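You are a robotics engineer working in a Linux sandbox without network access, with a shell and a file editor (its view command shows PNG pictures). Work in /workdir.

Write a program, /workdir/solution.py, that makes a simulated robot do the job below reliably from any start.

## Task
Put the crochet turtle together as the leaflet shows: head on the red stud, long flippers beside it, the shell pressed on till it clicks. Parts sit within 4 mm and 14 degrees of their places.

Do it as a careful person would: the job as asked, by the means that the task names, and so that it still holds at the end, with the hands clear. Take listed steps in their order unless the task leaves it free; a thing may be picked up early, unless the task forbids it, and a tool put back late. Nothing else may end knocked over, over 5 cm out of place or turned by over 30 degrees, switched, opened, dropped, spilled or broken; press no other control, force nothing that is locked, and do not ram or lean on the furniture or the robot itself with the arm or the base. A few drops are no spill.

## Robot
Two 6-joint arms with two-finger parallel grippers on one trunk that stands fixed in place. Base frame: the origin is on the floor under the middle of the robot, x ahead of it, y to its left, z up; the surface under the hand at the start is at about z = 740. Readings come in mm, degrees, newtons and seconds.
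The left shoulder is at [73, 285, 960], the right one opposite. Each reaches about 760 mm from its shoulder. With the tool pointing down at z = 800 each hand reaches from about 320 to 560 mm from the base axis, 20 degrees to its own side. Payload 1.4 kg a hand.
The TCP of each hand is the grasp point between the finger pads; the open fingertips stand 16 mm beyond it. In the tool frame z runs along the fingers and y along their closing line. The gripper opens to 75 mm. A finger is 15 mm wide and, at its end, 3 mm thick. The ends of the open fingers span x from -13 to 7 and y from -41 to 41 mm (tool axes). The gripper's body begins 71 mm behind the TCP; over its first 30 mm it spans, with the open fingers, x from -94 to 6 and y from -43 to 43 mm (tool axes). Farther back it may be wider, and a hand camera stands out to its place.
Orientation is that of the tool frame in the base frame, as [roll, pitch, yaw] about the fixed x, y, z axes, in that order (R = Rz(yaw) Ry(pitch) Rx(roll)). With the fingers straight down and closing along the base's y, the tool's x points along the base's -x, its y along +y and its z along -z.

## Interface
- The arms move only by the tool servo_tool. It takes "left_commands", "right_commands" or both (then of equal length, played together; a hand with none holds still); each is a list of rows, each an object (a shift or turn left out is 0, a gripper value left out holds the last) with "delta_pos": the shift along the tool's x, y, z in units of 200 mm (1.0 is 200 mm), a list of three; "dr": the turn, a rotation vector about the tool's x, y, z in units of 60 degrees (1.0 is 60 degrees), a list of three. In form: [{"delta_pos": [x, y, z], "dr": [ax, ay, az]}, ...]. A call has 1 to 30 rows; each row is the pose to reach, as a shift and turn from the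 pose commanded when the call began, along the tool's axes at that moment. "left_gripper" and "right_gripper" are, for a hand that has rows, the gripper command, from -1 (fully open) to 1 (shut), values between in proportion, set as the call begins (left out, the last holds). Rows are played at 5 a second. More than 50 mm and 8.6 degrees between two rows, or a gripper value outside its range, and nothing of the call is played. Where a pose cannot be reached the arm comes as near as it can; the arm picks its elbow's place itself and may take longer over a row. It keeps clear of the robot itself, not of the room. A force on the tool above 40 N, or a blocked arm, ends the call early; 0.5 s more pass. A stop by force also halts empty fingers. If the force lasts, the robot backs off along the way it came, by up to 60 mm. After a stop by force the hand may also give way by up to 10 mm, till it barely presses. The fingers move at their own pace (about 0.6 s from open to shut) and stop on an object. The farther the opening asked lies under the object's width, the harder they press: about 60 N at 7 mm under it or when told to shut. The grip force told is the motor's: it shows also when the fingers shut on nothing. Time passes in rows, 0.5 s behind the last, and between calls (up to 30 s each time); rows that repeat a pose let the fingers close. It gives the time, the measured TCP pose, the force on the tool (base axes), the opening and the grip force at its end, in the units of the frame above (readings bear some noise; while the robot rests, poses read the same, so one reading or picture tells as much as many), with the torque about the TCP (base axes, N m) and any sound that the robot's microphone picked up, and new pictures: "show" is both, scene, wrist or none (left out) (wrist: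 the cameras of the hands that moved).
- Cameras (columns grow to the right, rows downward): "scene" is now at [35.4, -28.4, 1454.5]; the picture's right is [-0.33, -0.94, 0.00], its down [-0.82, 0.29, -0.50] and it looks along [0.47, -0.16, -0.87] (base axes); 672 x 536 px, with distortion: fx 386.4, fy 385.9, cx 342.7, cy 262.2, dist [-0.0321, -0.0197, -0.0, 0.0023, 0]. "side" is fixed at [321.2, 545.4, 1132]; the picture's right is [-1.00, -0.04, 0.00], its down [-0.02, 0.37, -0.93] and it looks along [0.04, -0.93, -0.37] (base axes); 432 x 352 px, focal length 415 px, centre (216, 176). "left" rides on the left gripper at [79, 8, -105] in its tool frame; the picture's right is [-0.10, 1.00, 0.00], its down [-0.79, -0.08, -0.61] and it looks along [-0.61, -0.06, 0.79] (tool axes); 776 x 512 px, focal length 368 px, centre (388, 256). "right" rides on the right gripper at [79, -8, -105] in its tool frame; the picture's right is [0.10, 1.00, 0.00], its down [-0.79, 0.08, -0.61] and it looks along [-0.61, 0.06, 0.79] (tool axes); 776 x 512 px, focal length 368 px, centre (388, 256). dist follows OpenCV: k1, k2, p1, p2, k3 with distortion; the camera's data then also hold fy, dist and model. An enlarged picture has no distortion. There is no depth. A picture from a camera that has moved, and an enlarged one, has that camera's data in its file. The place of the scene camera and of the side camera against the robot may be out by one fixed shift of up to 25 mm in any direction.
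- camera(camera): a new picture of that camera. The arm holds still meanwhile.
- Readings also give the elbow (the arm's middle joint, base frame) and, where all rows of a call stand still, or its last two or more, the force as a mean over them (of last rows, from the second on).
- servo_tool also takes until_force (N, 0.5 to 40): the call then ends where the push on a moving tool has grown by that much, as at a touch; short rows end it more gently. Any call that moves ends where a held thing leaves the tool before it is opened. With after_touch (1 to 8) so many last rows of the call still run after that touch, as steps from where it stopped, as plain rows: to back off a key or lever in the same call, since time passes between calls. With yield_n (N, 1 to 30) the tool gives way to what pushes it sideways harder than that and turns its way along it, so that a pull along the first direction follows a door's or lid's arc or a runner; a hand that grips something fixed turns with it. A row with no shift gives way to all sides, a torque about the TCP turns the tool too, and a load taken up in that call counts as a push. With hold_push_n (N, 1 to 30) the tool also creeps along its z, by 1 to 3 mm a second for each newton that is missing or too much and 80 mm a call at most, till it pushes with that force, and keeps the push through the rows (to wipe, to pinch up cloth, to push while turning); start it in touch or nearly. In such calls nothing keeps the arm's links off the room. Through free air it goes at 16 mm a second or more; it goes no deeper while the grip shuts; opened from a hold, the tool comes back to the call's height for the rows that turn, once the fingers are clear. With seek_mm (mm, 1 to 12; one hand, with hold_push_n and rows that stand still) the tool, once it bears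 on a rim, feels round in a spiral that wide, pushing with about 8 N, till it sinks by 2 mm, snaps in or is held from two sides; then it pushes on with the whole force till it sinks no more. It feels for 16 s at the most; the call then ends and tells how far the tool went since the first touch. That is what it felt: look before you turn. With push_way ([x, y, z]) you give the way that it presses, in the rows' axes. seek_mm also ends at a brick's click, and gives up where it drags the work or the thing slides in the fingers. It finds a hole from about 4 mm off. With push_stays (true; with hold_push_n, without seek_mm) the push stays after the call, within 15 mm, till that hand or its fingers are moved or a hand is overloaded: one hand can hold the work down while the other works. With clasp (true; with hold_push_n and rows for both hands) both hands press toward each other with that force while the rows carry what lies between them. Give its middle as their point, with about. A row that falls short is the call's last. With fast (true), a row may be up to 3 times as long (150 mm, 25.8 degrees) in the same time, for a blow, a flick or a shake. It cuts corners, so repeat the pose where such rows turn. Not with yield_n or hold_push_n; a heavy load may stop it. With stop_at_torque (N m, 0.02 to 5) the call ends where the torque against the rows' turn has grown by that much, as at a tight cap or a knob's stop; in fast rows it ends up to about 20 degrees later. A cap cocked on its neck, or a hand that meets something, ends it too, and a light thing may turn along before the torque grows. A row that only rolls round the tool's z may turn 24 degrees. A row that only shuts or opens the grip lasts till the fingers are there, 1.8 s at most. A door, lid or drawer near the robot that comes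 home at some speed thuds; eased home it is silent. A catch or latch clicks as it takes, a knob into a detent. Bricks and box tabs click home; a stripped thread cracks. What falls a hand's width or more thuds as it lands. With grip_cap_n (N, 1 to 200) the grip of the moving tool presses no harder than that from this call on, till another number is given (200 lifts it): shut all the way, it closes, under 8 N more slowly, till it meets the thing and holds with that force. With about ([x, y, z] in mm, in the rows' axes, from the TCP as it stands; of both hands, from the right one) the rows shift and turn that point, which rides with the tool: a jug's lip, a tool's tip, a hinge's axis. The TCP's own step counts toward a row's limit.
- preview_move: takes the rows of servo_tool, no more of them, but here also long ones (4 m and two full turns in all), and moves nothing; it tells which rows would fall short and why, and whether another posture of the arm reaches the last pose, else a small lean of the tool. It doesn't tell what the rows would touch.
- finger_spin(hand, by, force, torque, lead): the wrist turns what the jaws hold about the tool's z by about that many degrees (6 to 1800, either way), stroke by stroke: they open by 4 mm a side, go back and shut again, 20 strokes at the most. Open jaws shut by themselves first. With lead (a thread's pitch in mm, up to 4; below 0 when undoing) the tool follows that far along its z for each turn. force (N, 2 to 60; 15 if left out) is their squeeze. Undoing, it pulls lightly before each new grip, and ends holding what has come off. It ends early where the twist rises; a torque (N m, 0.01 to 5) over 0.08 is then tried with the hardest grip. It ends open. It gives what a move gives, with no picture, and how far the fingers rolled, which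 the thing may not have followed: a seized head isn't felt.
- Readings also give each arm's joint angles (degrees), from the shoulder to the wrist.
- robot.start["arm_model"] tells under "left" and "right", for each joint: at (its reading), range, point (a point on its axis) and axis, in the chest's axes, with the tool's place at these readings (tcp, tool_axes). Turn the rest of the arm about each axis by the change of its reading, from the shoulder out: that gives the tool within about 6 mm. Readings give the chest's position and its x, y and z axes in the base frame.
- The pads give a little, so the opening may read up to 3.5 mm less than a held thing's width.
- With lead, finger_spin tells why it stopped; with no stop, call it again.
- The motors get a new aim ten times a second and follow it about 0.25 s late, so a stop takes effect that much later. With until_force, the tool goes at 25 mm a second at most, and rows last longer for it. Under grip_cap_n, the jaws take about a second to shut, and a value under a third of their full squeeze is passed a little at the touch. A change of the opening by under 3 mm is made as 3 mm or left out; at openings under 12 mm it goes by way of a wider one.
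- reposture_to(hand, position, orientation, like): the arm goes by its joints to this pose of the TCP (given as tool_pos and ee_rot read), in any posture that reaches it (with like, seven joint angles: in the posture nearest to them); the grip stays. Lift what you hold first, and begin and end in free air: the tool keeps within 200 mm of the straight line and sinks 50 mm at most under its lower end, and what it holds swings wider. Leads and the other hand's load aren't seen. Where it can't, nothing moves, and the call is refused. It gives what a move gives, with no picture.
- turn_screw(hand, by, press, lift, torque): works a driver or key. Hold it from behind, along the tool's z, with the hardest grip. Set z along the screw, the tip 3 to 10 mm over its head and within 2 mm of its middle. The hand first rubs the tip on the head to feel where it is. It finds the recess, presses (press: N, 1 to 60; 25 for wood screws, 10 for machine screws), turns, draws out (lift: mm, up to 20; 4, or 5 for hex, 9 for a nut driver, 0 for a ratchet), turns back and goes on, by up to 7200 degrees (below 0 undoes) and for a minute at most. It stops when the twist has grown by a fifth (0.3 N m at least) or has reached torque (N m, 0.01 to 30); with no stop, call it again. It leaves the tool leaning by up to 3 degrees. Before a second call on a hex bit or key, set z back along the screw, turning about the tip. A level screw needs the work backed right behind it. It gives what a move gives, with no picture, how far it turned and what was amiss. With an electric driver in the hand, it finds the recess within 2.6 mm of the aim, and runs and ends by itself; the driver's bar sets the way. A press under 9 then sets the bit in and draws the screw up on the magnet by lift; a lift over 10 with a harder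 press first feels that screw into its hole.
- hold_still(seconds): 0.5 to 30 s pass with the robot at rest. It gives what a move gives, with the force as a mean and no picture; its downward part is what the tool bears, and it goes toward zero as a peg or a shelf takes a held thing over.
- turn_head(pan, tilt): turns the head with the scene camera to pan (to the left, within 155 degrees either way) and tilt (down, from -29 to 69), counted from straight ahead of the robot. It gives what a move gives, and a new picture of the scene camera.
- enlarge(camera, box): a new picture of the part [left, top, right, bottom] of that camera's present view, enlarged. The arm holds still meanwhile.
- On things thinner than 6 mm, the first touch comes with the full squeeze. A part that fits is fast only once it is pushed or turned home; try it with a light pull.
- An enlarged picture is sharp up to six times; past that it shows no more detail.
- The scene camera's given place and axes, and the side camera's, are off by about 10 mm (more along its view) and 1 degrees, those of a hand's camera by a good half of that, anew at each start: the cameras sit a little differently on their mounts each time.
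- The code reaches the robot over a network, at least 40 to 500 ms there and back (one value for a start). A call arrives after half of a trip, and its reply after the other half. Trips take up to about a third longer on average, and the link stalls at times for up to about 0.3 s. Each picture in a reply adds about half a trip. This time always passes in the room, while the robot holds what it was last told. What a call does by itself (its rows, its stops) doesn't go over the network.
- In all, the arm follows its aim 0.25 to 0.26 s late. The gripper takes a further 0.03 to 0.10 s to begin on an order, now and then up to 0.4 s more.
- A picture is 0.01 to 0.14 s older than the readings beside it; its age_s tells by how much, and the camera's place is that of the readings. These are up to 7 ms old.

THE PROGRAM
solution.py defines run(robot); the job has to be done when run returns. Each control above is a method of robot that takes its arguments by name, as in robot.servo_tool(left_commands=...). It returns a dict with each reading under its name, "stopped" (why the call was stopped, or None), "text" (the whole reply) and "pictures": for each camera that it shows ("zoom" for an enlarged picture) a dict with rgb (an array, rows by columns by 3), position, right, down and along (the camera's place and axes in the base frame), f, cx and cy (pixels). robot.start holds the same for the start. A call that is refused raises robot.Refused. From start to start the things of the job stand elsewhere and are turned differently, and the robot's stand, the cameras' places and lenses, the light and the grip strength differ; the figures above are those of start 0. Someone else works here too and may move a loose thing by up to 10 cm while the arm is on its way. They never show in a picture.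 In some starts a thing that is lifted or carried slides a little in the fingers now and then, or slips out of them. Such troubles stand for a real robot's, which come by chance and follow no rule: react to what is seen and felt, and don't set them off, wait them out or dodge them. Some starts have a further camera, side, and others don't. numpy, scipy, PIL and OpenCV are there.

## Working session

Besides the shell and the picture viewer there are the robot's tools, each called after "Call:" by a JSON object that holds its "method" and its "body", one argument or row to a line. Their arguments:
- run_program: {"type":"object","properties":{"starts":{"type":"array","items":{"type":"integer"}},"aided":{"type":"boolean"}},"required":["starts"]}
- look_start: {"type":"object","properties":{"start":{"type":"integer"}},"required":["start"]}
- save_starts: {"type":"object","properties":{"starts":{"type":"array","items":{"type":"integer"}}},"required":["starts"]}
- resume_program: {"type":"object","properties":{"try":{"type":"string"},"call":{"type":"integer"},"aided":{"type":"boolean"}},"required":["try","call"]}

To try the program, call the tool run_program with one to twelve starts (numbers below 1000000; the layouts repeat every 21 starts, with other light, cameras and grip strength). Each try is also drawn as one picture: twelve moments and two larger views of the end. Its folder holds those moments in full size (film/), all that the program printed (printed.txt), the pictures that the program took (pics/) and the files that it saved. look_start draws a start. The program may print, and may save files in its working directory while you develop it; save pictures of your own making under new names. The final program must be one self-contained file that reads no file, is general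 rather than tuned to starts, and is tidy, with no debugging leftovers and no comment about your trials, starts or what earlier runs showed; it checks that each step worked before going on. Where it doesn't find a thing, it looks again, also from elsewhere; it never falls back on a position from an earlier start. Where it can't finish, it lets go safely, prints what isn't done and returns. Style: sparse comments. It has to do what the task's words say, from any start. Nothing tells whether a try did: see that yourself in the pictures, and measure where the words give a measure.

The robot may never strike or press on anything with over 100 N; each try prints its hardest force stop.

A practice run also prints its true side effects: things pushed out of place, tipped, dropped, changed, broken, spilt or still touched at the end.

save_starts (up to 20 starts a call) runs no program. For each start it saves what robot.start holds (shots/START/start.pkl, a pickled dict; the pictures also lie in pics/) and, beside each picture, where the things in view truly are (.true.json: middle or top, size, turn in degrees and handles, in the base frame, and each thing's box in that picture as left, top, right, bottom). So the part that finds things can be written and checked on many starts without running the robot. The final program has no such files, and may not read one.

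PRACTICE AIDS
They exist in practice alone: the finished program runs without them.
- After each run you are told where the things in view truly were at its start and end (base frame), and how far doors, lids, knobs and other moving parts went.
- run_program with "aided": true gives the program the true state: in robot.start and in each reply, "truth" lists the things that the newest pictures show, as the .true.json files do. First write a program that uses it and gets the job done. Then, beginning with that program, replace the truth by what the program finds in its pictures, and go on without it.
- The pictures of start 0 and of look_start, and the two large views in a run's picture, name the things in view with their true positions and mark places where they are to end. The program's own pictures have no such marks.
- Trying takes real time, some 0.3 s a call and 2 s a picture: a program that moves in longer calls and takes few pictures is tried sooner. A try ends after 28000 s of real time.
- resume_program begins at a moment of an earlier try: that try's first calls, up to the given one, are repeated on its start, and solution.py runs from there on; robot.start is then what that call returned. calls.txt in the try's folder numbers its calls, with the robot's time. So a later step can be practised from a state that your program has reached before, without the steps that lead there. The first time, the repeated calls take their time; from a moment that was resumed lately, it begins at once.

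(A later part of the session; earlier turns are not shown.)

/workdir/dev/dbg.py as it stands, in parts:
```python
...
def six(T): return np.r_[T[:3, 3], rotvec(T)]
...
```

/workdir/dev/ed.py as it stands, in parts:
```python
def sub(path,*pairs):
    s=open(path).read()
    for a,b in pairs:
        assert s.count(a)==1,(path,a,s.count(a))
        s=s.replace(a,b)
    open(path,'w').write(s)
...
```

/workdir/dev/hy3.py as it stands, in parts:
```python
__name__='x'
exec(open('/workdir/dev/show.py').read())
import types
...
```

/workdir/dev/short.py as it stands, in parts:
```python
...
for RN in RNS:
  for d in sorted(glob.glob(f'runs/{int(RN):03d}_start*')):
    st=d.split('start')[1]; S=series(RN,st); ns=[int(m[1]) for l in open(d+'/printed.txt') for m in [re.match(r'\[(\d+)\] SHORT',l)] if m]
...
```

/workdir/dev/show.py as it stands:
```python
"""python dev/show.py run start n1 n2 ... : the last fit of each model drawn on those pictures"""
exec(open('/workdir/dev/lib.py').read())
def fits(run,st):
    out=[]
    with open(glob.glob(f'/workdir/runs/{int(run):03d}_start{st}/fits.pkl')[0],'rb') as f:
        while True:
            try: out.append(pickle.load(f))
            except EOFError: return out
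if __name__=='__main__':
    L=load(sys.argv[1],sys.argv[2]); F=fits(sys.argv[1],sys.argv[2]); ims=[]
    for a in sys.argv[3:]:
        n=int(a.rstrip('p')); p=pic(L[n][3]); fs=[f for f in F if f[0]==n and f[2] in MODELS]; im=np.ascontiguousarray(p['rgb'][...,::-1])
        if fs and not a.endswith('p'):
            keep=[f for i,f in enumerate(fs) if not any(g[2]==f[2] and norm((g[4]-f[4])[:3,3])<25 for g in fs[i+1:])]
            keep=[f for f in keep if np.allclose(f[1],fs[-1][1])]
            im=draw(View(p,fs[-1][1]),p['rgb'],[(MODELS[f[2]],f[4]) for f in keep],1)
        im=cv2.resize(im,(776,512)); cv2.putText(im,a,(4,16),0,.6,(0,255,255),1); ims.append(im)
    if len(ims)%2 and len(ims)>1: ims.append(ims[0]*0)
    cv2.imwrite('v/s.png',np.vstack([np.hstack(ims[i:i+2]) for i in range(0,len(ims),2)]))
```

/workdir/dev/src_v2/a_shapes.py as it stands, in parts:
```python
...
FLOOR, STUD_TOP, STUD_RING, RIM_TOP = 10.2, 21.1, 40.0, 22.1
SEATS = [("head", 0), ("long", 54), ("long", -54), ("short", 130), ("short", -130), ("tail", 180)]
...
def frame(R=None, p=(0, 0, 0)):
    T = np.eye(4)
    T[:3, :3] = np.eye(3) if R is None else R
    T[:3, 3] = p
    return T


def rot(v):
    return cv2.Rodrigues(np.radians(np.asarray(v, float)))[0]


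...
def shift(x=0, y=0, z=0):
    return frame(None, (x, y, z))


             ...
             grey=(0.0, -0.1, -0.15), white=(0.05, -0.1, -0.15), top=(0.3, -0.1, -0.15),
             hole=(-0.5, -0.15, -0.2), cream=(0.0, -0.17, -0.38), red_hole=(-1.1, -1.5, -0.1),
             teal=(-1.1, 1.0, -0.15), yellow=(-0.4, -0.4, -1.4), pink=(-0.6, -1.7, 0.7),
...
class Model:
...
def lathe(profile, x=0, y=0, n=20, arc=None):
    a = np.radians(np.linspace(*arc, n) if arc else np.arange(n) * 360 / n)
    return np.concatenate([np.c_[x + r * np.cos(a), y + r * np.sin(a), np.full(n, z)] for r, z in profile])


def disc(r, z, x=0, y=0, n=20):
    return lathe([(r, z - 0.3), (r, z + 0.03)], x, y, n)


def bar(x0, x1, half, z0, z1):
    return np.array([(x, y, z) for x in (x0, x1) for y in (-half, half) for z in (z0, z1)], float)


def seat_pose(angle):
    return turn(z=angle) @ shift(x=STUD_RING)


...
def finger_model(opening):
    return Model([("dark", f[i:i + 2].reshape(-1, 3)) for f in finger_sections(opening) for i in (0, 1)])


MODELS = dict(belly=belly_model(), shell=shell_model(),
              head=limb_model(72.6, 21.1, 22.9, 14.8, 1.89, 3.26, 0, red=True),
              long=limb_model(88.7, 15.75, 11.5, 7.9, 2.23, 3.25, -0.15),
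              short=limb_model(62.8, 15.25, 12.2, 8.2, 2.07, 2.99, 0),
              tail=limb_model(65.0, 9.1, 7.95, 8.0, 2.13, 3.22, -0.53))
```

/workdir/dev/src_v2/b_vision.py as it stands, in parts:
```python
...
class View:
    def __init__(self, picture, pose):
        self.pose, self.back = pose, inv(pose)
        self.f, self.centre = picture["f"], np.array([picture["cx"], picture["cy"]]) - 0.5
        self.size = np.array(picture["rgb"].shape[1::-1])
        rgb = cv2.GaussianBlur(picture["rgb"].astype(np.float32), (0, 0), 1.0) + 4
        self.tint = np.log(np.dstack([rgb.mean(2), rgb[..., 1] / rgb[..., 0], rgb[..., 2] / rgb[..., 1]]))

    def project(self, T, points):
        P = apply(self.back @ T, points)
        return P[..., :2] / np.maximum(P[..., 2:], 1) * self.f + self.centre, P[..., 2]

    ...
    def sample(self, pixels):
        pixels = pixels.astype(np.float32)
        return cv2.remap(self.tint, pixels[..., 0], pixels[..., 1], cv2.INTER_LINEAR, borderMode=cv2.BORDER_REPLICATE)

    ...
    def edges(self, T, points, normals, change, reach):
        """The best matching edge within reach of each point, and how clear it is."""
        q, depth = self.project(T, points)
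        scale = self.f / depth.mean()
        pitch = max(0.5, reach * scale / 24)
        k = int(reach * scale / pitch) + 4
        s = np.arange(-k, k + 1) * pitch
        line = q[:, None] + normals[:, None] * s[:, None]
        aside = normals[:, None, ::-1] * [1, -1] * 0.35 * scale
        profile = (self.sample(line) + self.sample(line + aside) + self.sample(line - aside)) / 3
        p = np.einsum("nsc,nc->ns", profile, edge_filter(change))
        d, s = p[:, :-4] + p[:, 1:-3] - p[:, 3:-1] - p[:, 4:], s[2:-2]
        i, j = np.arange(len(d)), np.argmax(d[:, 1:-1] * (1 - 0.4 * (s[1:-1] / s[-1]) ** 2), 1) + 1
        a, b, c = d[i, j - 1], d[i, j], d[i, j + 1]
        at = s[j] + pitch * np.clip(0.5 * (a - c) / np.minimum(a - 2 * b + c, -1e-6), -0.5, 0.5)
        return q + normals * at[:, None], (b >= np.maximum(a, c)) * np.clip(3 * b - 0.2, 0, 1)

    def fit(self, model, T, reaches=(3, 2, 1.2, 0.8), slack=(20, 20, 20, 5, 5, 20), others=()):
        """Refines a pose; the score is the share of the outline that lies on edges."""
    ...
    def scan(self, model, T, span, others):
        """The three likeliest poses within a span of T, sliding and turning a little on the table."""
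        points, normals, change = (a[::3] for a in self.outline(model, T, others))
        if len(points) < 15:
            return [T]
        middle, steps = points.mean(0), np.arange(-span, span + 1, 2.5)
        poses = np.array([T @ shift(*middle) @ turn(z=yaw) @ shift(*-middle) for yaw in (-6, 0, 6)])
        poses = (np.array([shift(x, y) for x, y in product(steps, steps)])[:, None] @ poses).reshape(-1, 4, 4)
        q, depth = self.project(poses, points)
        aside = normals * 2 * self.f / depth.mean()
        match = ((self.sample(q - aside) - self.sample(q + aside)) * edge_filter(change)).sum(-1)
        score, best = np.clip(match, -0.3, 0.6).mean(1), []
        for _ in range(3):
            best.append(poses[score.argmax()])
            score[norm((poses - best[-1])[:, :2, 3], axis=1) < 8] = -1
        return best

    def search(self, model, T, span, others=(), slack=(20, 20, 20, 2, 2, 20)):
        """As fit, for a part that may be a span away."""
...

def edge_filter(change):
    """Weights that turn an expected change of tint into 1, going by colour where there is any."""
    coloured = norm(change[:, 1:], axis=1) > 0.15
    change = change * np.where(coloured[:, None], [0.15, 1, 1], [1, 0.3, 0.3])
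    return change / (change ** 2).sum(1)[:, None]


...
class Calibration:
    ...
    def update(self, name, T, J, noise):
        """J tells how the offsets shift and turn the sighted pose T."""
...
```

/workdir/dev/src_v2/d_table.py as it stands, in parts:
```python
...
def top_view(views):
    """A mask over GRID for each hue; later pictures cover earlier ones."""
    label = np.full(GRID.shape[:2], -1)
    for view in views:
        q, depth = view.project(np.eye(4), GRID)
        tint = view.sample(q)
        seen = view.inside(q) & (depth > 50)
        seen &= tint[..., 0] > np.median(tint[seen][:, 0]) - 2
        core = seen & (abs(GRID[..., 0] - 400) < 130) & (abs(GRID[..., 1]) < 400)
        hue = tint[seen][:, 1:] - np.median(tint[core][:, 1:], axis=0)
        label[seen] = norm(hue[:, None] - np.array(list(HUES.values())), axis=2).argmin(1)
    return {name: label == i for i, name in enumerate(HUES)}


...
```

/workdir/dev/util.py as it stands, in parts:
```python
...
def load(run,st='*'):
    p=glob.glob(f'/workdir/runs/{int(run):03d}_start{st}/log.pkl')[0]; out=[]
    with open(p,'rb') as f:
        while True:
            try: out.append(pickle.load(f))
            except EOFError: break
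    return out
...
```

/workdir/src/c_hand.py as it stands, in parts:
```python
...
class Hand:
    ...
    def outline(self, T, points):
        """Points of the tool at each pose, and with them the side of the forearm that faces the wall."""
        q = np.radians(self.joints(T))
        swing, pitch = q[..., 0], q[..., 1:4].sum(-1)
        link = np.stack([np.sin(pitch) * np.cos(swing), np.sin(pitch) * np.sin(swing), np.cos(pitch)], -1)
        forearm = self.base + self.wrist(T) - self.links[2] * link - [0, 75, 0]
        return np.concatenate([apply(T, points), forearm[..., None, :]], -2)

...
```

View /workdir/runs/016_start42/film.png

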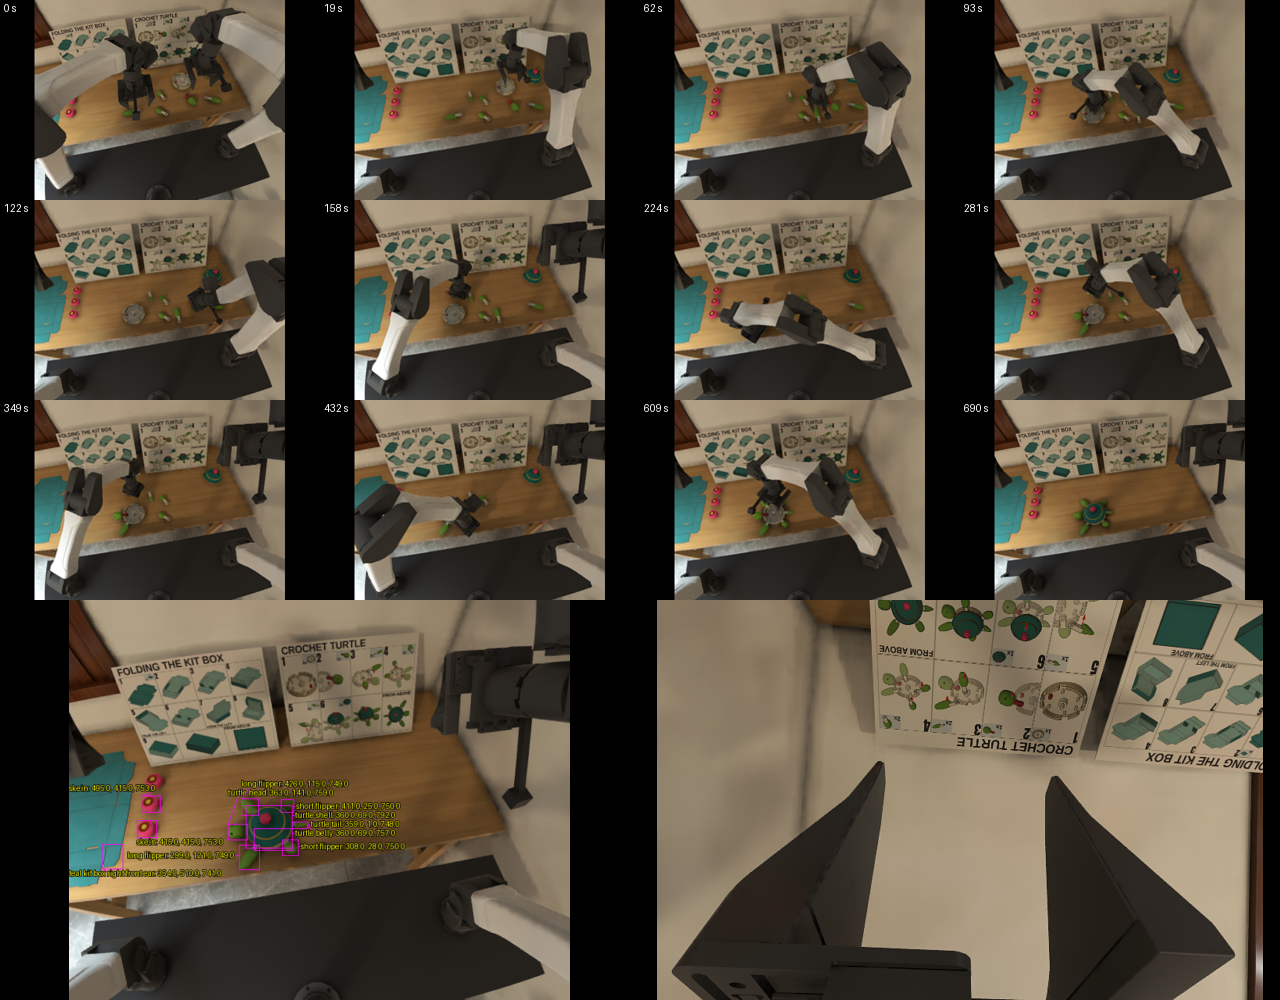

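```bash
cd /workdir && cat dev/lib.py | head -40; cat dev/util.py | head -40; grep -E "see|step|MISSED|MOVE" runs/016_start42/printed.txt | awk -F'[][]' '$2>280 && $2<330' | cut -c1-140
```

```text
import sys; sys.path.insert(0,'/workdir/dev')
from util import *
import glob as _g
for _f in sorted(_g.glob('/workdir/src/[a-y]_*.py')): exec(compile(open(_f).read(),_f,'exec'))
np.set_printoptions(suppress=True,linewidth=200,precision=1)
def six(T): return np.r_[T[:3,3],rotvec(T)]
def tpose(t):
    k={'turtle belly':'belly','turtle head':'head','turtle tail':'tail','long flipper':'long','short flipper':'short','turtle shell':'shell'}.get(t['name'])
    if not k: return None
    d=dict(head=31.7,long=40.3,short=27.3,tail=28.4).get(k,0)
    return k,flat(*t['centre'][:2],t['yaw'])@shift(-d)
def draw(v,rgb,things,k=2):
    im=cv2.resize(np.ascontiguousarray(rgb[...,::-1]),None,fx=k,fy=k,interpolation=cv2.INTER_CUBIC)
    for i,(m,T) in enumerate(things):
        p,n,c=v.outline(m,T,[t for j,t in enumerate(things) if j!=i])
        for q in v.project(T,p)[0]: cv2.circle(im,tuple(int(x) for x in (q+.5)*k*4),4,[(255,255,0),(255,0,255),(0,255,255)][i%3],-1,cv2.LINE_AA,2)
    return im
def debug(*a): pass
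import pickle, cv2, numpy as np, glob
def load(run,st='*'):
    p=glob.glob(f'/workdir/runs/{int(run):03d}_start{st}/log.pkl')[0]; out=[]
    with open(p,'rb') as f:
        while True:
            try: out.append(pickle.load(f))
            except EOFError: break
    return out
def pic(o,c=None):
    if c is None: c=list(o['pictures'])[0]
    p=dict(o['pictures'][c]); p['rgb']=cv2.imdecode(p.pop('jpg'),1)[...,::-1].copy(); return p
def sheet(ims,path,cols=4,w=388,labels=None):
    out=[]
    for i,im in enumerate(ims):
        h=int(w*512/776); a=cv2.resize(np.ascontiguousarray(im[...,::-1]),(w,h),interpolation=cv2.INTER_AREA)
        if labels: cv2.putText(a,str(labels[i]),(3,14),0,.5,(0,255,255),1)
        out.append(a)
    while len(out)%cols: out.append(np.zeros_like(out[0]))
    cv2.imwrite(path,np.vstack([np.hstack(out[i:i+cols]) for i in range(0,len(out),cols)]))
[282]   see 0.86 eye [ 2.1  0.7 22.3  0.   0.4 -0.8] belly [ 1.9 -1.1 -0.3  0.4  0.1  0.2]
[286]   see 0.90 eye [-1.1  0.3 20.5  0.3  0.1 -0.8] belly [ 0.1  0.6  0.4 -0.3 -0.1  0.1]
[288]   see 0.89 eye [-1.8  0.  19.4  0.1  0.2 -0.9] belly [-0.  -0.1 -0.2  0.   0.   0. ]
[288]    step [ 0.9  0.8 19.3] [-1.  -0.7 -1.4] [0.1, -0.5, 1.1]
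[290]   see 0.87 eye [-1.9  0.8 16.8  0.9  0.2 -0.7] belly [-0.2  0.1 -0.   0.  -0.  -0.1]
[290]    step [ 1.4  0.1 16.8] [-2.2 -0.6 -1.6] [-0.5, -0.3, 1.9]
[292]   see 0.87 eye [-2.1  0.1 16.5  1.1  0.5 -1. ] belly [-0.8  0.7 -0.1 -0.   0.  -0.1]
[292]    step [ 1.1  0.9 16.5] [-2.2 -0.7 -1.1] [0.2, -1.0, -0.1]
[294]   see 0.86 eye [-1.6 -0.3 16.5  1.   0.6 -0.6] belly [-0.5  0.2  0.4  0.  -0.1 -0.1]
[294]    step [ 0.5  0.8 16.4] [-2.5 -0.9 -2. ] [0.8, -0.3, 0.0]
[296]   see 0.85 eye [-1.5  0.2 15.8 -0.3  1.2 -0.2] belly [ 0.1  0.1 -0.5 -0.1  0.1  0. ]
[296]    step [ 0.7  0.4 15.8] [-2.8 -1.  -2.6] [0.0, 0.3, 1.2]
[298]   see 0.87 eye [-1.8 -0.  14.8 -1.7  1.7  0.2] belly [-0.3  0.   0.1  0.1 -0.  -0. ]
[298]    step [ 0.8  0.7 14.7] [-3.5 -1.1 -3.8] [1.1, 0.8, 1.8]
[300]   see 0.87 eye [-1.8 -0.1 14.6 -2.   1.8  0.3] belly [-0.3  0.   0.  -0.1  0.  -0.1]
[300]    step [ 0.7  0.8 14.6] [-4.2 -1.7 -4.1] [1.0, 0.1, 1.4]
[302]   see 0.87 eye [-1.9 -0.2 14.4 -2.4  2.1  0.4] belly [ 0.   0.4 -0.1 -0.   0.   0.1]
[302]    step [ 0.8  0.9 14.3] [-4.6 -2.5 -4. ] [0.8, 0.8, 1.0]
[302]  MISSED
[306]   see 0.88 eye [ 2.1  0.9 20.3  1.  -1.  -0.4] belly [ 1.9 -1.8  0.1  0.2 -0.2  0. ]
[308]   see 0.88 eye [-0.9  0.1 19.9  1.7 -1.4 -0.8] belly [ 0.   0.3  0.4 -0.2  0.   0.1]
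[310]   see 0.84 eye [-1.6 -0.2 19.   1.6 -1.2 -0.6] belly [ 0.1 -0.3 -0.2  0.  -0.  -0.1]
[310]    step [ 0.5  0.8 19. ] [-0.8 -0.8 -1.4] [-0.1, -1.3, 0.4]
[312]   see 0.90 eye [-1.3  0.9 17.2  3.  -1.7 -0.6] belly [-0.2  0.5 -0.3 -0.  -0.   0.1]
[312]    step [ 1.  -0.3 17.2] [-1.5 -0.4 -2.8] [-1.2, 2.2, 0.5]
[314]   see 0.90 eye [-1.4  0.4 16.5  3.6 -1.6 -0.9] belly [-0.5  0.1  0.3  0.  -0.1 -0.1]
[314]    step [ 0.8  0.2 16.5] [-1.9 -0.2 -2.8] [0.2, -0.3, 0.1]
[316]   see 0.88 eye [-1.5  0.9 15.   4.1 -1.6 -0.8] belly [-0.2  0.5 -0.2 -0.  -0.1 -0.1]
[316]    step [ 1.1 -0.2 15. ] [-2.3  0.2 -3.8] [-0.6, 0.5, 1.5]
[318]   see 0.88 eye [-1.2 -0.3 13.8  4.6 -1.3 -1.1] belly [-0.4  0.1 -0.1  0.1  0.1 -0.1]
[318]    step [ 0.2  0.5 13.8] [-2.2 -0.1 -3. ] [1.0, 0.6, 0.9]
[320]   see 0.90 eye [-1.4  0.  13.8  4.5 -1.3 -1. ] belly [-0.1  0.2 -0.  -0.1 -0.   0.1]
[320]    step [ 0.5  0.4 13.8] [-2.5 -0.2 -5.3] [-0.2, 0.0, 2.6]
[322]   see 0.88 eye [-2.3  0.1 12.3  4.9 -0.4 -1.1] belly [-0.4  0.3 -0.   0.1  0.1  0. ]
[322]    step [ 1.3  0.9 12.2] [-3.  -0.4 -5.3] [0.7, 0.2, 0.5]
[324]   see 0.87 eye [-2.6 -0.8 10.8  3.3  0.8 -0.6] belly [-0.1  0.2  0.1  0.1 -0.  -0.1]
[324]    step [ 0.9  1.7 10.7] [-3.4 -1.3 -5. ] [1.2, 0.8, 0.6]
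[326]   see 0.87 eye [-2.3 -0.6  7.5  3.7  0.8 -0.6] belly [-0.7  0.5 -0.1  0.   0.1  0. ]
[326]    step [0.8 1.4 7.5] [-3.8 -2.2 -4.8] [1.0, 1.9, 0.8]
```

```bash
cd /workdir && export OMP_NUM_THREADS=1 OPENBLAS_NUM_THREADS=1; cat > dev/lin.py <<'E'
import sys,re,glob
RNS=sys.argv[1:]; sys.argv=sys.argv[:1]; __name__='x'
exec(open('/workdir/dev/show.py').read())
class Lin(View):
    def __init__(s,p,pose):
        View.__init__(s,p,pose); s.rgb=cv2.GaussianBlur(p["rgb"].astype(np.float32),(0,0),1.0)+4
    def edges(self,T,points,normals,change,reach):
        goal,clear=View.edges(self,T,points,normals,change,reach)
        if reach>1.6: return goal,clear
        q,depth=self.project(T,points); scale=self.f/depth.mean(); k=10; pitch=max(.5,.1*scale); s=np.arange(-k,k+1)*pitch
        line=goal[:,None]+normals[:,None]*s[:,None]; aside=normals[:,None,::-1]*[1,-1]*.35*scale
        sm=lambda P: cv2.remap(self.rgb,P[...,0].astype(np.float32),P[...,1].astype(np.float32),cv2.INTER_LINEAR,borderMode=cv2.BORDER_REPLICATE)
        pr=(sm(line)+sm(line+aside)+sm(line-aside))/3; c=pr.mean(1); f=edge_filter(change)
        w=f[:,:1]/c.sum(1)[:,None]+np.c_[-f[:,1],f[:,1]-f[:,2],f[:,2]]/c
        p=np.einsum('nsc,nc->ns',pr,w); d=p[:,:-4]+p[:,1:-3]-p[:,3:-1]-p[:,4:]; s=s[2:-2]
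        i,j=np.arange(len(d)),np.argmax(d[:,1:-1]*(1-.4*(s[1:-1]/s[-1])**2),1)+1
        a,b,c=d[i,j-1],d[i,j],d[i,j+1]
        at=s[j]+pitch*np.clip(.5*(a-c)/np.minimum(a-2*b+c,-1e-6),-.5,.5)
        return goal+normals*at[:,None],clear
R={}
for RN in RNS:
  for d in sorted(glob.glob(f'runs/{int(RN):03d}_start*')):
    st=d.split('start')[1]; L=load(RN,st); F=fits(RN,st); seat=None; best={}; prev=None
    for l in open(d+'/printed.txt'):
        m=re.search(r"MOVE (\w+) \('(\w+)'.* \('\w+', ([-\d]+)\)$",l.strip())
        if m: key=(m[2],m[1][0],int(m[3]))
        m=re.search(r"\[(\d+)\]   see \S+ eye \[([^\]]*)\]",l)
        if m:
            v=np.array(m[2].split(),float)
            if v[2]<9 and np.hypot(*v[:2])<3: best[key,'in']=int(m[1])
            prev=int(m[1]),v
        if 'MISSED' in l and prev and prev[1][2]<16.5 and int(l[1:l.index(']')])==prev[0]: best[key,'stall']=prev[0]
    for ((kind,h,ang),what),n in best.items():
        fs=[f for f in F if f[0]==n]; T=[f for f in fs if f[2]==kind][-1][4]; B=[f for f in fs if f[2]=='belly'][-1][4]; p=pic(L[n][3]); out=[]
        for V in View,Lin:
            v=V(p,fs[0][1]); t,b=T,B
            for _ in range(2):
                t,s1=v.fit(MODELS[kind],t,(1.5,.8),(4,4,4,5,5,5),[(MODELS['belly'],b)]); b,s2=v.fit(MODELS['belly'],b,(1.5,.9),(20,20,20,2,2,20),[(MODELS[kind],t)])
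            out.append(six(inv(b@seat_pose(ang)@shift(z=14))@t@shift(z=14)))
        R.setdefault((what,kind),[]).append(out)
        if what=='stall': print(st,kind,h,what,out[0],out[1],flush=True)
np.set_printoptions(precision=2)
for k in sorted(R): a=np.array(R[k]); print(k,len(a),'log',a[:,0,:3].mean(0),a[:,0,:3].std(0),'lin',a[:,1,:3].mean(0),a[:,1,:3].std(0))
E
python dev/lin.py 14 15 16
```

```text
20 head r stall [ 0.6  0.9 13.2  3.5  0.9  0.7] [ 0.4  0.9 13.9  4.6  0.5  0.5]
47 head r stall [-3.7 -3.3 13.4  0.9  2.1  0.5] [-3.5 -3.3 13.2  3.6 -0.   0.4]
41 long l stall [-1.4  1.  10.8 -0.1  0.8 -1.3] [-0.9  0.7  9.2 -0.5 -0.5 -0.8]
42 short l stall [-1.8 -0.2 14.1 -3.   2.1  0.3] [-0.1  0.  10.2 -1.3 -0.9 -0.1]
42 tail l stall [ 0.6 -0.  13.1  0.5 -0.6  0.9] [ 1.5  0.1 11.3  2.  -1.6  1.2]
50 long r stall [-1.5  0.1 11.6  1.9  2.5 -0.2] [-0.7  0.4  9.2  1.8  0.9 -0.3]
('in', 'head') 12 log [-0.87  0.02  6.41] [0.86 0.48 0.97] lin [-0.86 -0.01  6.34] [0.68 0.41 1.37]
('in', 'long') 24 log [-0.72 -0.21  6.72] [0.45 0.58 1.35] lin [-0.34 -0.11  5.83] [0.4  0.43 1.62]
('in', 'short') 24 log [-0.93 -0.06  7.2 ] [0.59 0.36 1.15] lin [-0.08 -0.1   5.21] [0.36 0.32 1.88]
('in', 'tail') 12 log [-1.23  0.12  7.04] [0.57 0.41 1.29] lin [-0.26  0.21  5.  ] [0.35 0.41 1.56]
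('stall', 'head') 2 log [-1.53 -1.21 13.32] [2.17 2.08 0.11] lin [-1.54 -1.17 13.53] [1.96 2.09 0.35]
('stall', 'long') 2 log [-1.46  0.51 11.18] [0.01 0.45 0.42] lin [-0.78  0.54  9.23] [0.12 0.13 0.  ]
('stall', 'short') 1 log [-1.83 -0.2  14.11] [0. 0. 0.] lin [-0.12  0.01 10.21] [0. 0. 0.]
('stall', 'tail') 1 log [ 0.64 -0.   13.1 ] [0. 0. 0.] lin [ 1.5   0.09 11.34] [0. 0. 0.]
```

```bash
cd /workdir && export OMP_NUM_THREADS=1 OPENBLAS_NUM_THREADS=1; sed -n '/^class Lin/,/return goal+normals/p' dev/lin.py > dev/linv.py; cat > dev/lin2.py <<'E'
import sys,re,glob
RNS=sys.argv[1:]; sys.argv=sys.argv[:1]; __name__='x'
exec(open('/workdir/dev/show.py').read()); exec(open('/workdir/dev/linv.py').read())
np.set_printoptions(precision=2)
for RN in RNS:
  for d in sorted(glob.glob(f'runs/{int(RN):03d}_start*')):
    st=d.split('start')[1]; L=load(RN,st); F=fits(RN,st); line=st+' '; sh=[]
    for l in open(d+'/printed.txt'):
        m=re.search(r"\[(\d+)\] calibrate (\w+)",l)
        if m:
            n=int(m[1]); fs=[f for f in F if f[0]==n and f[2]=='fingers']; f=max(fs,key=lambda f:f[5]); p=pic(L[n][3]); op=[o[m[2]+'_opening'] for _,_,_,o in L[:n+1] if m[2]+'_opening' in o][-1]
            o=[]
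            for V in View,Lin:
                v=V(p,f[1]); T=f[4]
                for _ in range(2): T,s=v.fit(finger_model(op),T,(1.5,.9),(12,12,12,.4,.4,.4))
                o.append((T,s))
            line+=' fing %s %.2f>%.2f'%((inv(o[0][0])@o[1][0])[:3,3],o[0][1],o[1][1])
        m=re.search(r"\[(\d+)\]   shell .* rel \[([^\]]*)\]",l)
        if m and float(m[2].split()[2])<33: sh.append(int(m[1]))
    n=sh[-1]; fs=[f for f in F if f[0]==n]; T=[f for f in fs if f[2]=='shell'][-1][4]; B=[f for f in fs if f[2]=='marks'][-1][4]; p=pic(L[n][3]); cam=fs[0][1]
    u=(cam-T)[:2,3]; u/=norm(u); line+=' | shell'
    for V in View,Lin:
        v=V(p,cam); t=T
        for _ in range(2): t,s=v.fit(MODELS['shell'],t,(1.5,.8),(4,4,4,5,5,1))
        e=(t-B)[:3,3]; line+=' (%.1f %.1f z %.1f s %.2f)'%(e[:2]@u,e[:2]@[-u[1],u[0]],e[2],s)
    print(line,flush=True)
E
python dev/lin2.py 15 16 &
cat > dev/lin3.py <<'E'
import sys,re,glob
RNS=sys.argv[1:]; sys.argv=sys.argv[:1]; __name__='x'
exec(open('/workdir/dev/show.py').read()); exec(open('/workdir/dev/linv.py').read())
np.set_printoptions(precision=2); D=[]
for RN in RNS:
  for d in sorted(glob.glob(f'runs/{int(RN):03d}_start*')):
    st=d.split('start')[1]; L=load(RN,st); F=fits(RN,st); best={}; key=None
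    for l in open(d+'/printed.txt'):
        m=re.search(r"MOVE (\w+) \('(\w+)'.* \('\w+', ([-\d]+)\)$",l.strip())
        if m: key=(m[2],int(m[3]))
        m=re.search(r"\[(\d+)\]   see \S+ eye \[([^\]]*)\]",l)
        if m:
            v=np.array(m[2].split(),float)
            if v[2]<9 and np.hypot(*v[:2])<3: best[key,'in']=int(m[1])
        m=re.search(r"\[(\d+)\]  inspect \('(\w+)', ([-\d]+)\)",l)
        if m: best.setdefault(((m[2],int(m[3])),'seated'),int(m[1]))
    for ((kind,ang),what),n in best.items():
        fs=[f for f in F if f[0]==n]; T=[f for f in fs if f[2]==kind][-1][4]; B=[f for f in fs if f[2]=='belly'][-1][4]; p=pic(L[n][3]); v=Lin(p,fs[0][1])
        for _ in range(2): B,s2=v.fit(MODELS['belly'],B,(1.5,.9),(20,20,20,2,2,20),[(MODELS[kind],T)])
        D.append((kind,ang,what,cv2.imencode('.png',p.pop('rgb'))[1],p,fs[0][1],T,B))
pickle.dump(D,open('dev/limbs.pkl','wb'))
E
python dev/lin3.py 15 16; wait
```

```text
20  fing [-0.03 -0.06  0.52] 0.55>0.54 fing [-0.02  0.    0.66] 0.67>0.61 fing [0.   0.13 0.65] 0.55>0.54 fing [0.03 0.08 0.61] 0.65>0.62 | shell (0.1 -0.2 z 30.5 s 0.50) (-0.3 -0.0 z 29.8 s 0.41)
43  fing [ 0.03 -0.12  0.73] 0.60>0.55 fing [ 0.01 -0.1   0.68] 0.71>0.67 | shell (1.3 0.2 z 29.6 s 0.60) (1.3 0.2 z 28.8 s 0.43)
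44  fing [ 0.   -0.06  0.47] 0.62>0.62 fing [-0.   -0.09  0.58] 0.66>0.62 | shell (-0.3 -0.0 z 30.0 s 0.53) (-0.3 0.0 z 29.0 s 0.37)
46  fing [ 0.03 -0.08  0.46] 0.62>0.59 fing [ 0.04 -0.01  0.75] 0.56>0.52 | shell (-0.5 0.1 z 30.3 s 0.46) (-0.5 0.3 z 29.5 s 0.33)
47  fing [ 0.09 -0.1   0.59] 0.78>0.71 fing [ 0.04 -0.03  0.67] 0.56>0.52 fing [ 0.03 -0.02  0.57] 0.66>0.63 | shell (-0.1 0.4 z 31.4 s 0.49) (-0.0 0.4 z 30.6 s 0.35)
48  fing [-0.02  0.16  0.82] 0.55>0.55 fing [0.   0.1  0.71] 0.65>0.63 fing [-0.04 -0.08  0.65] 0.67>0.63 | shell (0.2 -0.6 z 30.9 s 0.54) (-0.0 -0.5 z 30.4 s 0.41)
41  fing [-0.04 -0.04  0.52] 0.47>0.48 fing [-0.03  0.02  0.59] 0.67>0.62 fing [ 0.01 -0.06  0.65] 0.57>0.53 | shell (0.6 0.3 z 28.2 s 0.48) (-0.2 0.6 z 27.5 s 0.33)
42  fing [0.06 0.01 0.35] 0.52>0.51 fing [ 0.02 -0.03  0.65] 0.68>0.62 fing [-0.05 -0.11  0.81] 0.78>0.73 | shell (0.1 -0.6 z 31.2 s 0.55) (-0.0 -0.8 z 30.4 s 0.41)
45  fing [-0.01  0.1   0.67] 0.63>0.61 fing [0.04 0.11 0.58] 0.68>0.61 | shell (-0.2 0.5 z 30.0 s 0.48) (-0.8 0.7 z 29.3 s 0.38)
49  fing [ 0.01 -0.08  0.47] 0.61>0.56 fing [ 0.01 -0.05  0.49] 0.71>0.68 | shell (0.6 0.4 z 30.7 s 0.50) (0.6 0.4 z 30.1 s 0.39)
50  fing [ 0.05 -0.11  0.64] 0.72>0.63 fing [-0.02 -0.11  0.81] 0.67>0.64 | shell (0.1 -0.2 z 29.5 s 0.50) (-0.3 -0.2 z 28.6 s 0.38)
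51  fing [-0.02 -0.07  0.49] 0.69>0.69 fing [ 0.01 -0.15  0.84] 0.70>0.62 | shell (0.2 -0.2 z 29.4 s 0.48) (-0.2 -0.3 z 28.4 s 0.35)
```

```bash
cd /workdir && export OMP_NUM_THREADS=1 OPENBLAS_NUM_THREADS=1; cp -r src dev/src_v3; python - <<'E'
exec(open('dev/ed.py').read())
sub('src/b_vision.py',
('''        rgb = cv2.GaussianBlur(picture["rgb"].astype(np.float32), (0, 0), 1.0) + 4
        self.tint = np.log(np.dstack([rgb.mean(2), rgb[..., 1] / rgb[..., 0], rgb[..., 2] / rgb[..., 1]]))
''','''        self.rgb = cv2.GaussianBlur(picture["rgb"].astype(np.float32), (0, 0), 1.0) + 4
'''),
('cv2.remap(self.tint,','cv2.remap(self.rgb,'),
('''        profile = (self.sample(line) + self.sample(line + aside) + self.sample(line - aside)) / 3
        p = np.einsum("nsc,nc->ns", profile, edge_filter(change))
''','''        colours = (self.sample(line) + self.sample(line + aside) + self.sample(line - aside)) / 3
        if reach < 2:
            # The tint's logarithm would shift a blurred edge towards its dark side.
            colours = np.exp(colours / colours.mean(1, keepdims=True))
        p = np.einsum("nsc,nc->ns", tint_of(colours), edge_filter(change))
'''),
('''        match = ((self.sample(q - aside) - self.sample(q + aside)) * edge_filter(change)).sum(-1)
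''','''        match = ((tint_of(self.sample(q - aside)) - tint_of(self.sample(q + aside))) * edge_filter(change)).sum(-1)
'''),
('''def edge_filter(change):''','''def tint_of(rgb):
    return np.log(np.stack([rgb.mean(-1), rgb[..., 1] / rgb[..., 0], rgb[..., 2] / rgb[..., 1]], -1))


def edge_filter(change):'''))
sub('src/d_table.py',("tint = view.sample(q)","tint = tint_of(view.sample(q))"))
E
cat > dev/lin4.py <<'E'
exec(open('/workdir/dev/lib.py').read())
np.set_printoptions(precision=2)
D=pickle.load(open('dev/limbs.pkl','rb'))
def views(kind):
    out=[]
    for k,ang,what,png,p,cam,T,B in D:
        if k==kind:
            v=View(dict(p,rgb=cv2.imdecode(png,1)),cam)
            B,sb=v.fit(MODELS['belly'],B,(1.5,.9),(20,20,20,2,2,20),[(MODELS[kind],T)]); out.append([v,ang,what,T,B,sb])
    return out
def ev(V,m):
    R={}
    for v,ang,what,T,B,sb in V:
        for _ in range(2): T,s=v.fit(m,T,(1.5,.8),(9,9,9,5,5,5),[(MODELS['belly'],B)])
        R.setdefault(what,[]).append(np.r_[six(inv(B@seat_pose(ang)@shift(z=14))@T@shift(z=14))[[0,1,2,4]],s,sb])
    return '  '.join('%s %s %s'%(k,np.mean(R[k],0),np.std(R[k],0)[:4]) for k in R)
if __name__=='__main__':
    for kind in('head','long','short','tail'): print(kind,ev(views(kind),MODELS[kind]),flush=True)
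E
python dev/lin4.py
```

```text
head in [-0.37  0.04  5.4   0.06  0.47  0.79] [0.55 0.42 1.85 3.03]  seated [ 0.78  0.19 -0.74 -0.37  0.46  0.7 ] [0.59 0.39 1.53 1.25]
long in [-0.34 -0.09  5.83 -0.48  0.72  0.67] [0.4  0.43 1.7  0.88]  seated [-0.12 -0.17 -0.11 -0.18  0.6   0.59] [0.44 0.39 0.99 0.56]
short in [-0.01 -0.09  4.99 -1.09  0.73  0.74] [0.38 0.34 1.86 0.8 ]  seated [ 0.32 -0.05 -0.43 -0.9   0.67  0.67] [0.36 0.43 1.12 0.89]
tail in [-0.27  0.22  5.04 -0.17  0.8   0.73] [0.41 0.41 1.55 0.87]  seated [ 0.11 -0.09 -0.45 -0.19  0.64  0.6 ] [0.58 0.35 0.99 0.88]
```

```bash
cd /workdir && ls dev; ls shots | head -30; python - <<'E'
import json,glob
f=sorted(glob.glob('/workdir/shots/*/pics/*scene*.true.json'))[0]
for t in json.load(open(f)) if isinstance(json.load(open(f)),list) else json.load(open(f)).get('things',[]): print({k:v for k,v in t.items() if k in('name','size','centre')})
E
```

```text
belly.json
belly.pkl
brief.sh
cal.py
cal2.py
dbg.py
e1.py
e2.py
e3.py
e4.py
e5.py
e6.py
ed.py
eye.py
fingcal.py
finger.json
fitfing.py
fitshape.py
geo.py
head.json
head.pkl
hy2.py
hy3.py
hyst.py
kin.py
lib.py
limbs.pkl
lin.py
lin2.py
lin3.py
lin4.py
linv.py
long.json
long.pkl
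plot.py
q1.py
q2.py
q3.py
q4.py
q5.py
rec.py
replay.py
shapes.py
shell.json
shell.pkl
short.json
short.pkl
short.py
show.py
src_v1
src_v2
src_v3
surv_data.py
sz.py
t_plan.py
t_surv.py
tables.pkl
tail.json
tail.pkl
thr.py
util.py
wound.py
x0.py
0
1
10
11
12
13
14
15
16
17
18
19
2
3
4
5
6
7
8
9
{'name': 'turtle belly', 'centre': [493.0, -253.0, 757.0], 'size': [120.0, 120.0, 35.0]}
{'name': 'turtle head', 'centre': [359.0, -263.0, 758.0], 'size': [83.0, 42.0, 37.0]}
{'name': 'turtle tail', 'centre': [456.0, -30.0, 748.0], 'size': [74.0, 21.0, 17.0]}
{'name': 'long flipper', 'centre': [350.0, 76.0, 749.0], 'size': [98.0, 32.0, 19.0]}
{'name': 'short flipper', 'centre': [419.0, -106.0, 750.0], 'size': [72.0, 30.0, 20.0]}
{'name': 'long flipper', 'centre': [333.0, -392.0, 749.0], 'size': [98.0, 32.0, 19.0]}
{'name': 'short flipper', 'centre': [317.0, -88.0, 750.0], 'size': [72.0, 30.0, 20.0]}
{'name': 'turtle shell', 'centre': [546.0, -454.0, 770.0], 'size': [122.0, 119.0, 60.0]}
```

```bash
cd /workdir && export OMP_NUM_THREADS=1 OPENBLAS_NUM_THREADS=1; cat > dev/tune.py <<'E'
import sys,re,glob,json,time
KINDS=sys.argv[1:]; sys.argv=sys.argv[:1]; __name__='x'
exec(open('/workdir/dev/show.py').read()); exec(open('/workdir/dev/lin4.py').read())
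def belly(p):
    pieces = [("cream", lathe([(p['r0'], 0), (p['R'], p['z0']), (p['R'], FLOOR - 0.05)], n=48)), ("grey", disc(p['ri']+.1, FLOOR, n=48)),
              ("white", lathe([(p['boss'], FLOOR), (p['boss'], p['bz'])])), ("white", lathe([(p['pin'], p['bz']), (p['pin'], 33), (p['pt'], p['pz'])])),
              ("top", disc(p['pt'], p['pz']))]
    rim = [(p['ri'], FLOOR), (p['ri'], p['rz']), (p['a'], p['rt']), (p['b'], p['rt']), (p['R'], p['rz']), (p['R'], FLOOR - 0.1)]
    angles = sorted(angle % 360 for _, angle in SEATS)
    for angle, following in zip(angles, angles[1:] + [360]):
        x, y = seat_pose(angle)[:2, 3]
        r = p['s'] if angle else p['sr']
        pieces.append(("white" if angle else "red", lathe([(r, FLOOR), (r, 18.5), (r - p['ch'], p['st'])], x, y)))
        if angle: pieces.append(("top", disc(r - p['ch']+.05, p['st'], x, y)))
        ends = np.linspace(angle + p['gap'], following - p['gap'], 5)
        pieces += [("cream", lathe(rim, n=3, arc=arc)) for arc in zip(ends, ends[1:])]
    return Model(pieces)
def limb(p,red):
    u = -np.cos(np.linspace(0.06, np.pi - 0.06, 21))[:, None]; a = np.radians(np.arange(0, 360, 18))
    girth = (1 - abs(u) ** p['power']) ** (1 / p['blunt']) * (1 + p['taper'] * u - 0.03 * u * u)
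    x = p['x0'] + (u + 1) / 2 * (p['end'] - p['x0']) + 0 * a
    body = np.stack([x, p['half'] * girth * np.cos(a), np.maximum(p['middle'] + p['high'] * girth * np.sin(a), 0)], -1)
    outer, inner, top, tint = p['outer'],p['inner'],p['top'],'red' if red else 'white'
    pieces = [("green", body.reshape(-1, 3)), (tint, lathe([(outer, 10.9), (outer, top)], n=28)), (tint, bar(inner + 1, 31.8, p['w'], 10.9, top)), ("red_hole" if red else "hole", disc(inner, top + 0.05))]
    if not red: pieces += [("top", disc(outer + 0.01, top, n=28)), ("top", bar(inner + 1, 31.81, p['w']+.01, top - 0.3, top + 0.03))]
    return Model(pieces)
def shell(p):
    dome = [(p['r0'], 0), (p['r0'], 3.8), (p['r1'], 11), (p['r2'], 21.2), (p['r3'], 26.9), (p['r4'], 33.5), (9, 39.4)]
    pieces = [("teal", lathe(dome, n=48)), ("pink", lathe([(p['k0'], 38.5), (p['k1'], 43.8), (p['k2'], 54.8), (p['k3'], 60.6)]))]
    for r, z,c in (p['c1'], p['z1'],p['w1']), (p['c2'], p['z2'],p['w2']):
        cord = [(r + c * np.cos(b), z + c * np.sin(b)) for b in np.radians(np.arange(0, 360, 45))]
        pieces += [("yellow", lathe(cord, n=3, arc=(a, a + 20))) for a in range(0, 360, 20)]
    return Model(pieces)
def quality(v,m,T,others):
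    pts,n,c=v.outline(m,T,others); goal,clear=v.edges(T,pts,n,c,1.2)
    for i in range(4):
        q,depth=v.project(T,pts); mm=depth.mean()/v.f; miss=((goal-q)*n).sum(1)*mm
        pull=np.c_[n*v.f,-(n*(q-v.centre)).sum(1)]/depth[:,None]; pull=pull@(v.back@T)[:3,:3]*mm; J=np.c_[pull,np.radians(np.cross(pts,pull))]
        w=clear/(1+(miss/.3)**2)**2; x=np.linalg.solve(J.T@(J*w[:,None])+np.diag([.01,.01,.01,.02,.02,.02]),J.T@(w*miss)); T=T@frame(rot(x[3:]),x[:3])
    return np.mean(clear/(1+(miss/.3)**2)),T
for kind in KINDS:
    if kind=='belly':
        p=dict(r0=55.7,z0=2.8,R=60,ri=51.9,boss=10.5,bz=23,pin=5.2,pt=3.8,pz=35,rz=20.1,rt=22.1,a=54.3,b=58.1,s=4,sr=4.8,ch=1.2,st=21.1,gap=9.35); make=belly; fixed={'pz','sr','pin'}
        FR=[[v,B,[(MODELS[k],T)]] for k in('head','long','short','tail') for v,ang,what,T,B,sb in views(k)[1::7]]
    elif kind=='shell':
        p=dict(r0=60.3,r1=58.7,r2=52.9,r3=43.7,r4=30.4,k0=11.4,k1=13.9,k2=14.3,k3=9,c1=60.1,z1=3.8,w1=2.4,c2=45.9,z2=25.6,w2=2.4); make=shell; fixed={'c1','z1'}; FR=[]
        for d in sorted(glob.glob('runs/016_start*')):
            st=d.split('start')[1]; L=load(16,st); F=fits(16,st); txt=open(d+'/printed.txt').read()
            for n in (re.findall(r'\[(\d+)\]  sight \w+ shell',txt)[-1],re.findall(r'\[(\d+)\]   shell',txt)[-1],re.findall(r'\[(\d+)\]  closed',txt)[-1]):
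                f=[f for f in F if f[0]==int(n) and f[2]=='shell'][-1]; FR.append([View(pic(L[int(n)][3]),f[1]),f[4],[]])
    else:
        q=dict(head=(72.6, 21.1, 22.9, 14.8, 1.89, 3.26, 0),long=(88.7, 15.75, 11.5, 7.9, 2.23, 3.25, -0.15),short=(62.8, 15.25, 12.2, 8.2, 2.07, 2.99, 0),tail=(65.0, 9.1, 7.95, 8.0, 2.13, 3.22, -0.53))[kind]
        p=dict(zip('end half high middle power blunt taper'.split(),q),x0=23.2); red=kind=='head'
        p.update(zip(('outer','inner','top','w'),(9.5,5.45,16.7,6.2) if red else (8.6,4.38,17.1,6.5))); make=lambda p: limb(p,red); fixed={'end','top'}
        FR=[[v,T,[(MODELS['belly'],B)]] for v,ang,what,T,B,sb in views(kind)][:24]
    def total(p,keep=False):
        m=make(p); s=0
        for f in FR:
            a,T=quality(f[0],m,f[1],f[2]); s+=a
            if keep: f[1]=T
        return s/len(FR)
    total(p,True); best=total(p,True); print(kind,len(FR),'start',round(best,3),flush=True)
    for step in(.4,.25,.15,.1):
        for k in p:
            if k in fixed: continue
            h=step*dict(power=.3,blunt=.5,taper=.06).get(k,1); best=total(p)
            for sg in(1,-1):
                moved=False
                for _ in range(4):
                    t=dict(p); t[k]+=sg*h; s=total(t)
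                    if s<best+.0007: break
                    p,best,moved=t,s,True
                if moved: total(p,True); break
        print(kind,round(best,3),{k:round(v,2) for k,v in p.items()},flush=True)
    if kind not in('belly','shell'): print(kind,ev(views(kind),make(p)),flush=True)
E
(timeout 560 python dev/tune.py belly > v/t1.txt 2>&1 &  timeout 560 python dev/tune.py head shell > v/t2.txt 2>&1; wait); cat v/t1.txt v/t2.txt
```

```text
belly 22 start 0.64
belly 0.645 {'r0': 55.7, 'z0': 2.8, 'R': 60, 'ri': 51.9, 'boss': 10.5, 'bz': 23, 'pin': 5.2, 'pt': 3.8, 'pz': 35, 'rz': 20.1, 'rt': 21.7, 'a': 54.7, 'b': 57.7, 's': 4, 'sr': 4.8, 'ch': 1.2, 'st': 21.1, 'gap': 9.35}
belly 0.642 {'r0': 55.7, 'z0': 2.8, 'R': 60, 'ri': 51.9, 'boss': 10.5, 'bz': 23, 'pin': 5.2, 'pt': 3.8, 'pz': 35, 'rz': 20.1, 'rt': 21.7, 'a': 54.7, 'b': 57.45, 's': 4, 'sr': 4.8, 'ch': 1.2, 'st': 21.1, 'gap': 9.35}
belly 0.645 {'r0': 55.7, 'z0': 2.8, 'R': 60, 'ri': 51.9, 'boss': 10.5, 'bz': 23, 'pin': 5.2, 'pt': 3.8, 'pz': 35, 'rz': 20.1, 'rt': 21.55, 'a': 54.7, 'b': 57.45, 's': 4, 'sr': 4.8, 'ch': 1.2, 'st': 21.1, 'gap': 9.35}
belly 0.647 {'r0': 55.7, 'z0': 2.8, 'R': 60, 'ri': 52.0, 'boss': 10.5, 'bz': 23, 'pin': 5.2, 'pt': 3.8, 'pz': 35, 'rz': 20.1, 'rt': 21.65, 'a': 54.7, 'b': 57.45, 's': 4, 'sr': 4.8, 'ch': 1.2, 'st': 21.1, 'gap': 9.35}
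head 24 start 0.41
head 0.448 {'end': 72.6, 'half': 21.1, 'high': 22.9, 'middle': 14.8, 'power': 1.89, 'blunt': 3.26, 'taper': 0, 'x0': 23.2, 'outer': 9.5, 'inner': 5.85, 'top': 16.7, 'w': 6.2}
head 0.453 {'end': 72.6, 'half': 21.1, 'high': 22.9, 'middle': 14.8, 'power': 1.89, 'blunt': 3.26, 'taper': 0, 'x0': 23.2, 'outer': 9.5, 'inner': 6.1, 'top': 16.7, 'w': 5.95}
head 0.469 {'end': 72.6, 'half': 20.95, 'high': 22.9, 'middle': 14.65, 'power': 1.89, 'blunt': 3.26, 'taper': -0.01, 'x0': 23.35, 'outer': 9.5, 'inner': 5.95, 'top': 16.7, 'w': 5.95}
head 0.481 {'end': 72.6, 'half': 20.85, 'high': 22.8, 'middle': 14.65, 'power': 1.92, 'blunt': 3.26, 'taper': -0.01, 'x0': 23.35, 'outer': 9.5, 'inner': 5.95, 'top': 16.7, 'w': 5.95}
head in [-0.62 -0.02  5.76 -0.21  0.51  0.79] [0.46 0.37 1.73 2.68]  seated [0.47 0.19 0.41 0.13 0.5  0.7 ] [0.62 0.37 2.02 1.75]
shell 18 start 0.356
shell 0.486 {'r0': 60.3, 'r1': 59.5, 'r2': 52.1, 'r3': 43.7, 'r4': 30.4, 'k0': 11.8, 'k1': 13.5, 'k2': 14.7, 'k3': 9, 'c1': 60.1, 'z1': 3.8, 'w1': 2.4, 'c2': 45.9, 'z2': 25.6, 'w2': 2.4}
shell 0.486 {'r0': 60.3, 'r1': 59.5, 'r2': 52.1, 'r3': 43.7, 'r4': 30.4, 'k0': 11.8, 'k1': 13.5, 'k2': 14.7, 'k3': 9, 'c1': 60.1, 'z1': 3.8, 'w1': 2.4, 'c2': 45.9, 'z2': 25.6, 'w2': 2.4}
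shell 0.486 {'r0': 60.3, 'r1': 59.5, 'r2': 52.1, 'r3': 43.7, 'r4': 30.4, 'k0': 11.8, 'k1': 13.5, 'k2': 14.85, 'k3': 9, 'c1': 60.1, 'z1': 3.8, 'w1': 2.4, 'c2': 45.9, 'z2': 25.6, 'w2': 2.4}
shell 0.486 {'r0': 60.3, 'r1': 59.5, 'r2': 52.1, 'r3': 43.7, 'r4': 30.4, 'k0': 11.8, 'k1': 13.5, 'k2': 14.85, 'k3': 9, 'c1': 60.1, 'z1': 3.8, 'w1': 2.4, 'c2': 45.9, 'z2': 25.6, 'w2': 2.4}
```

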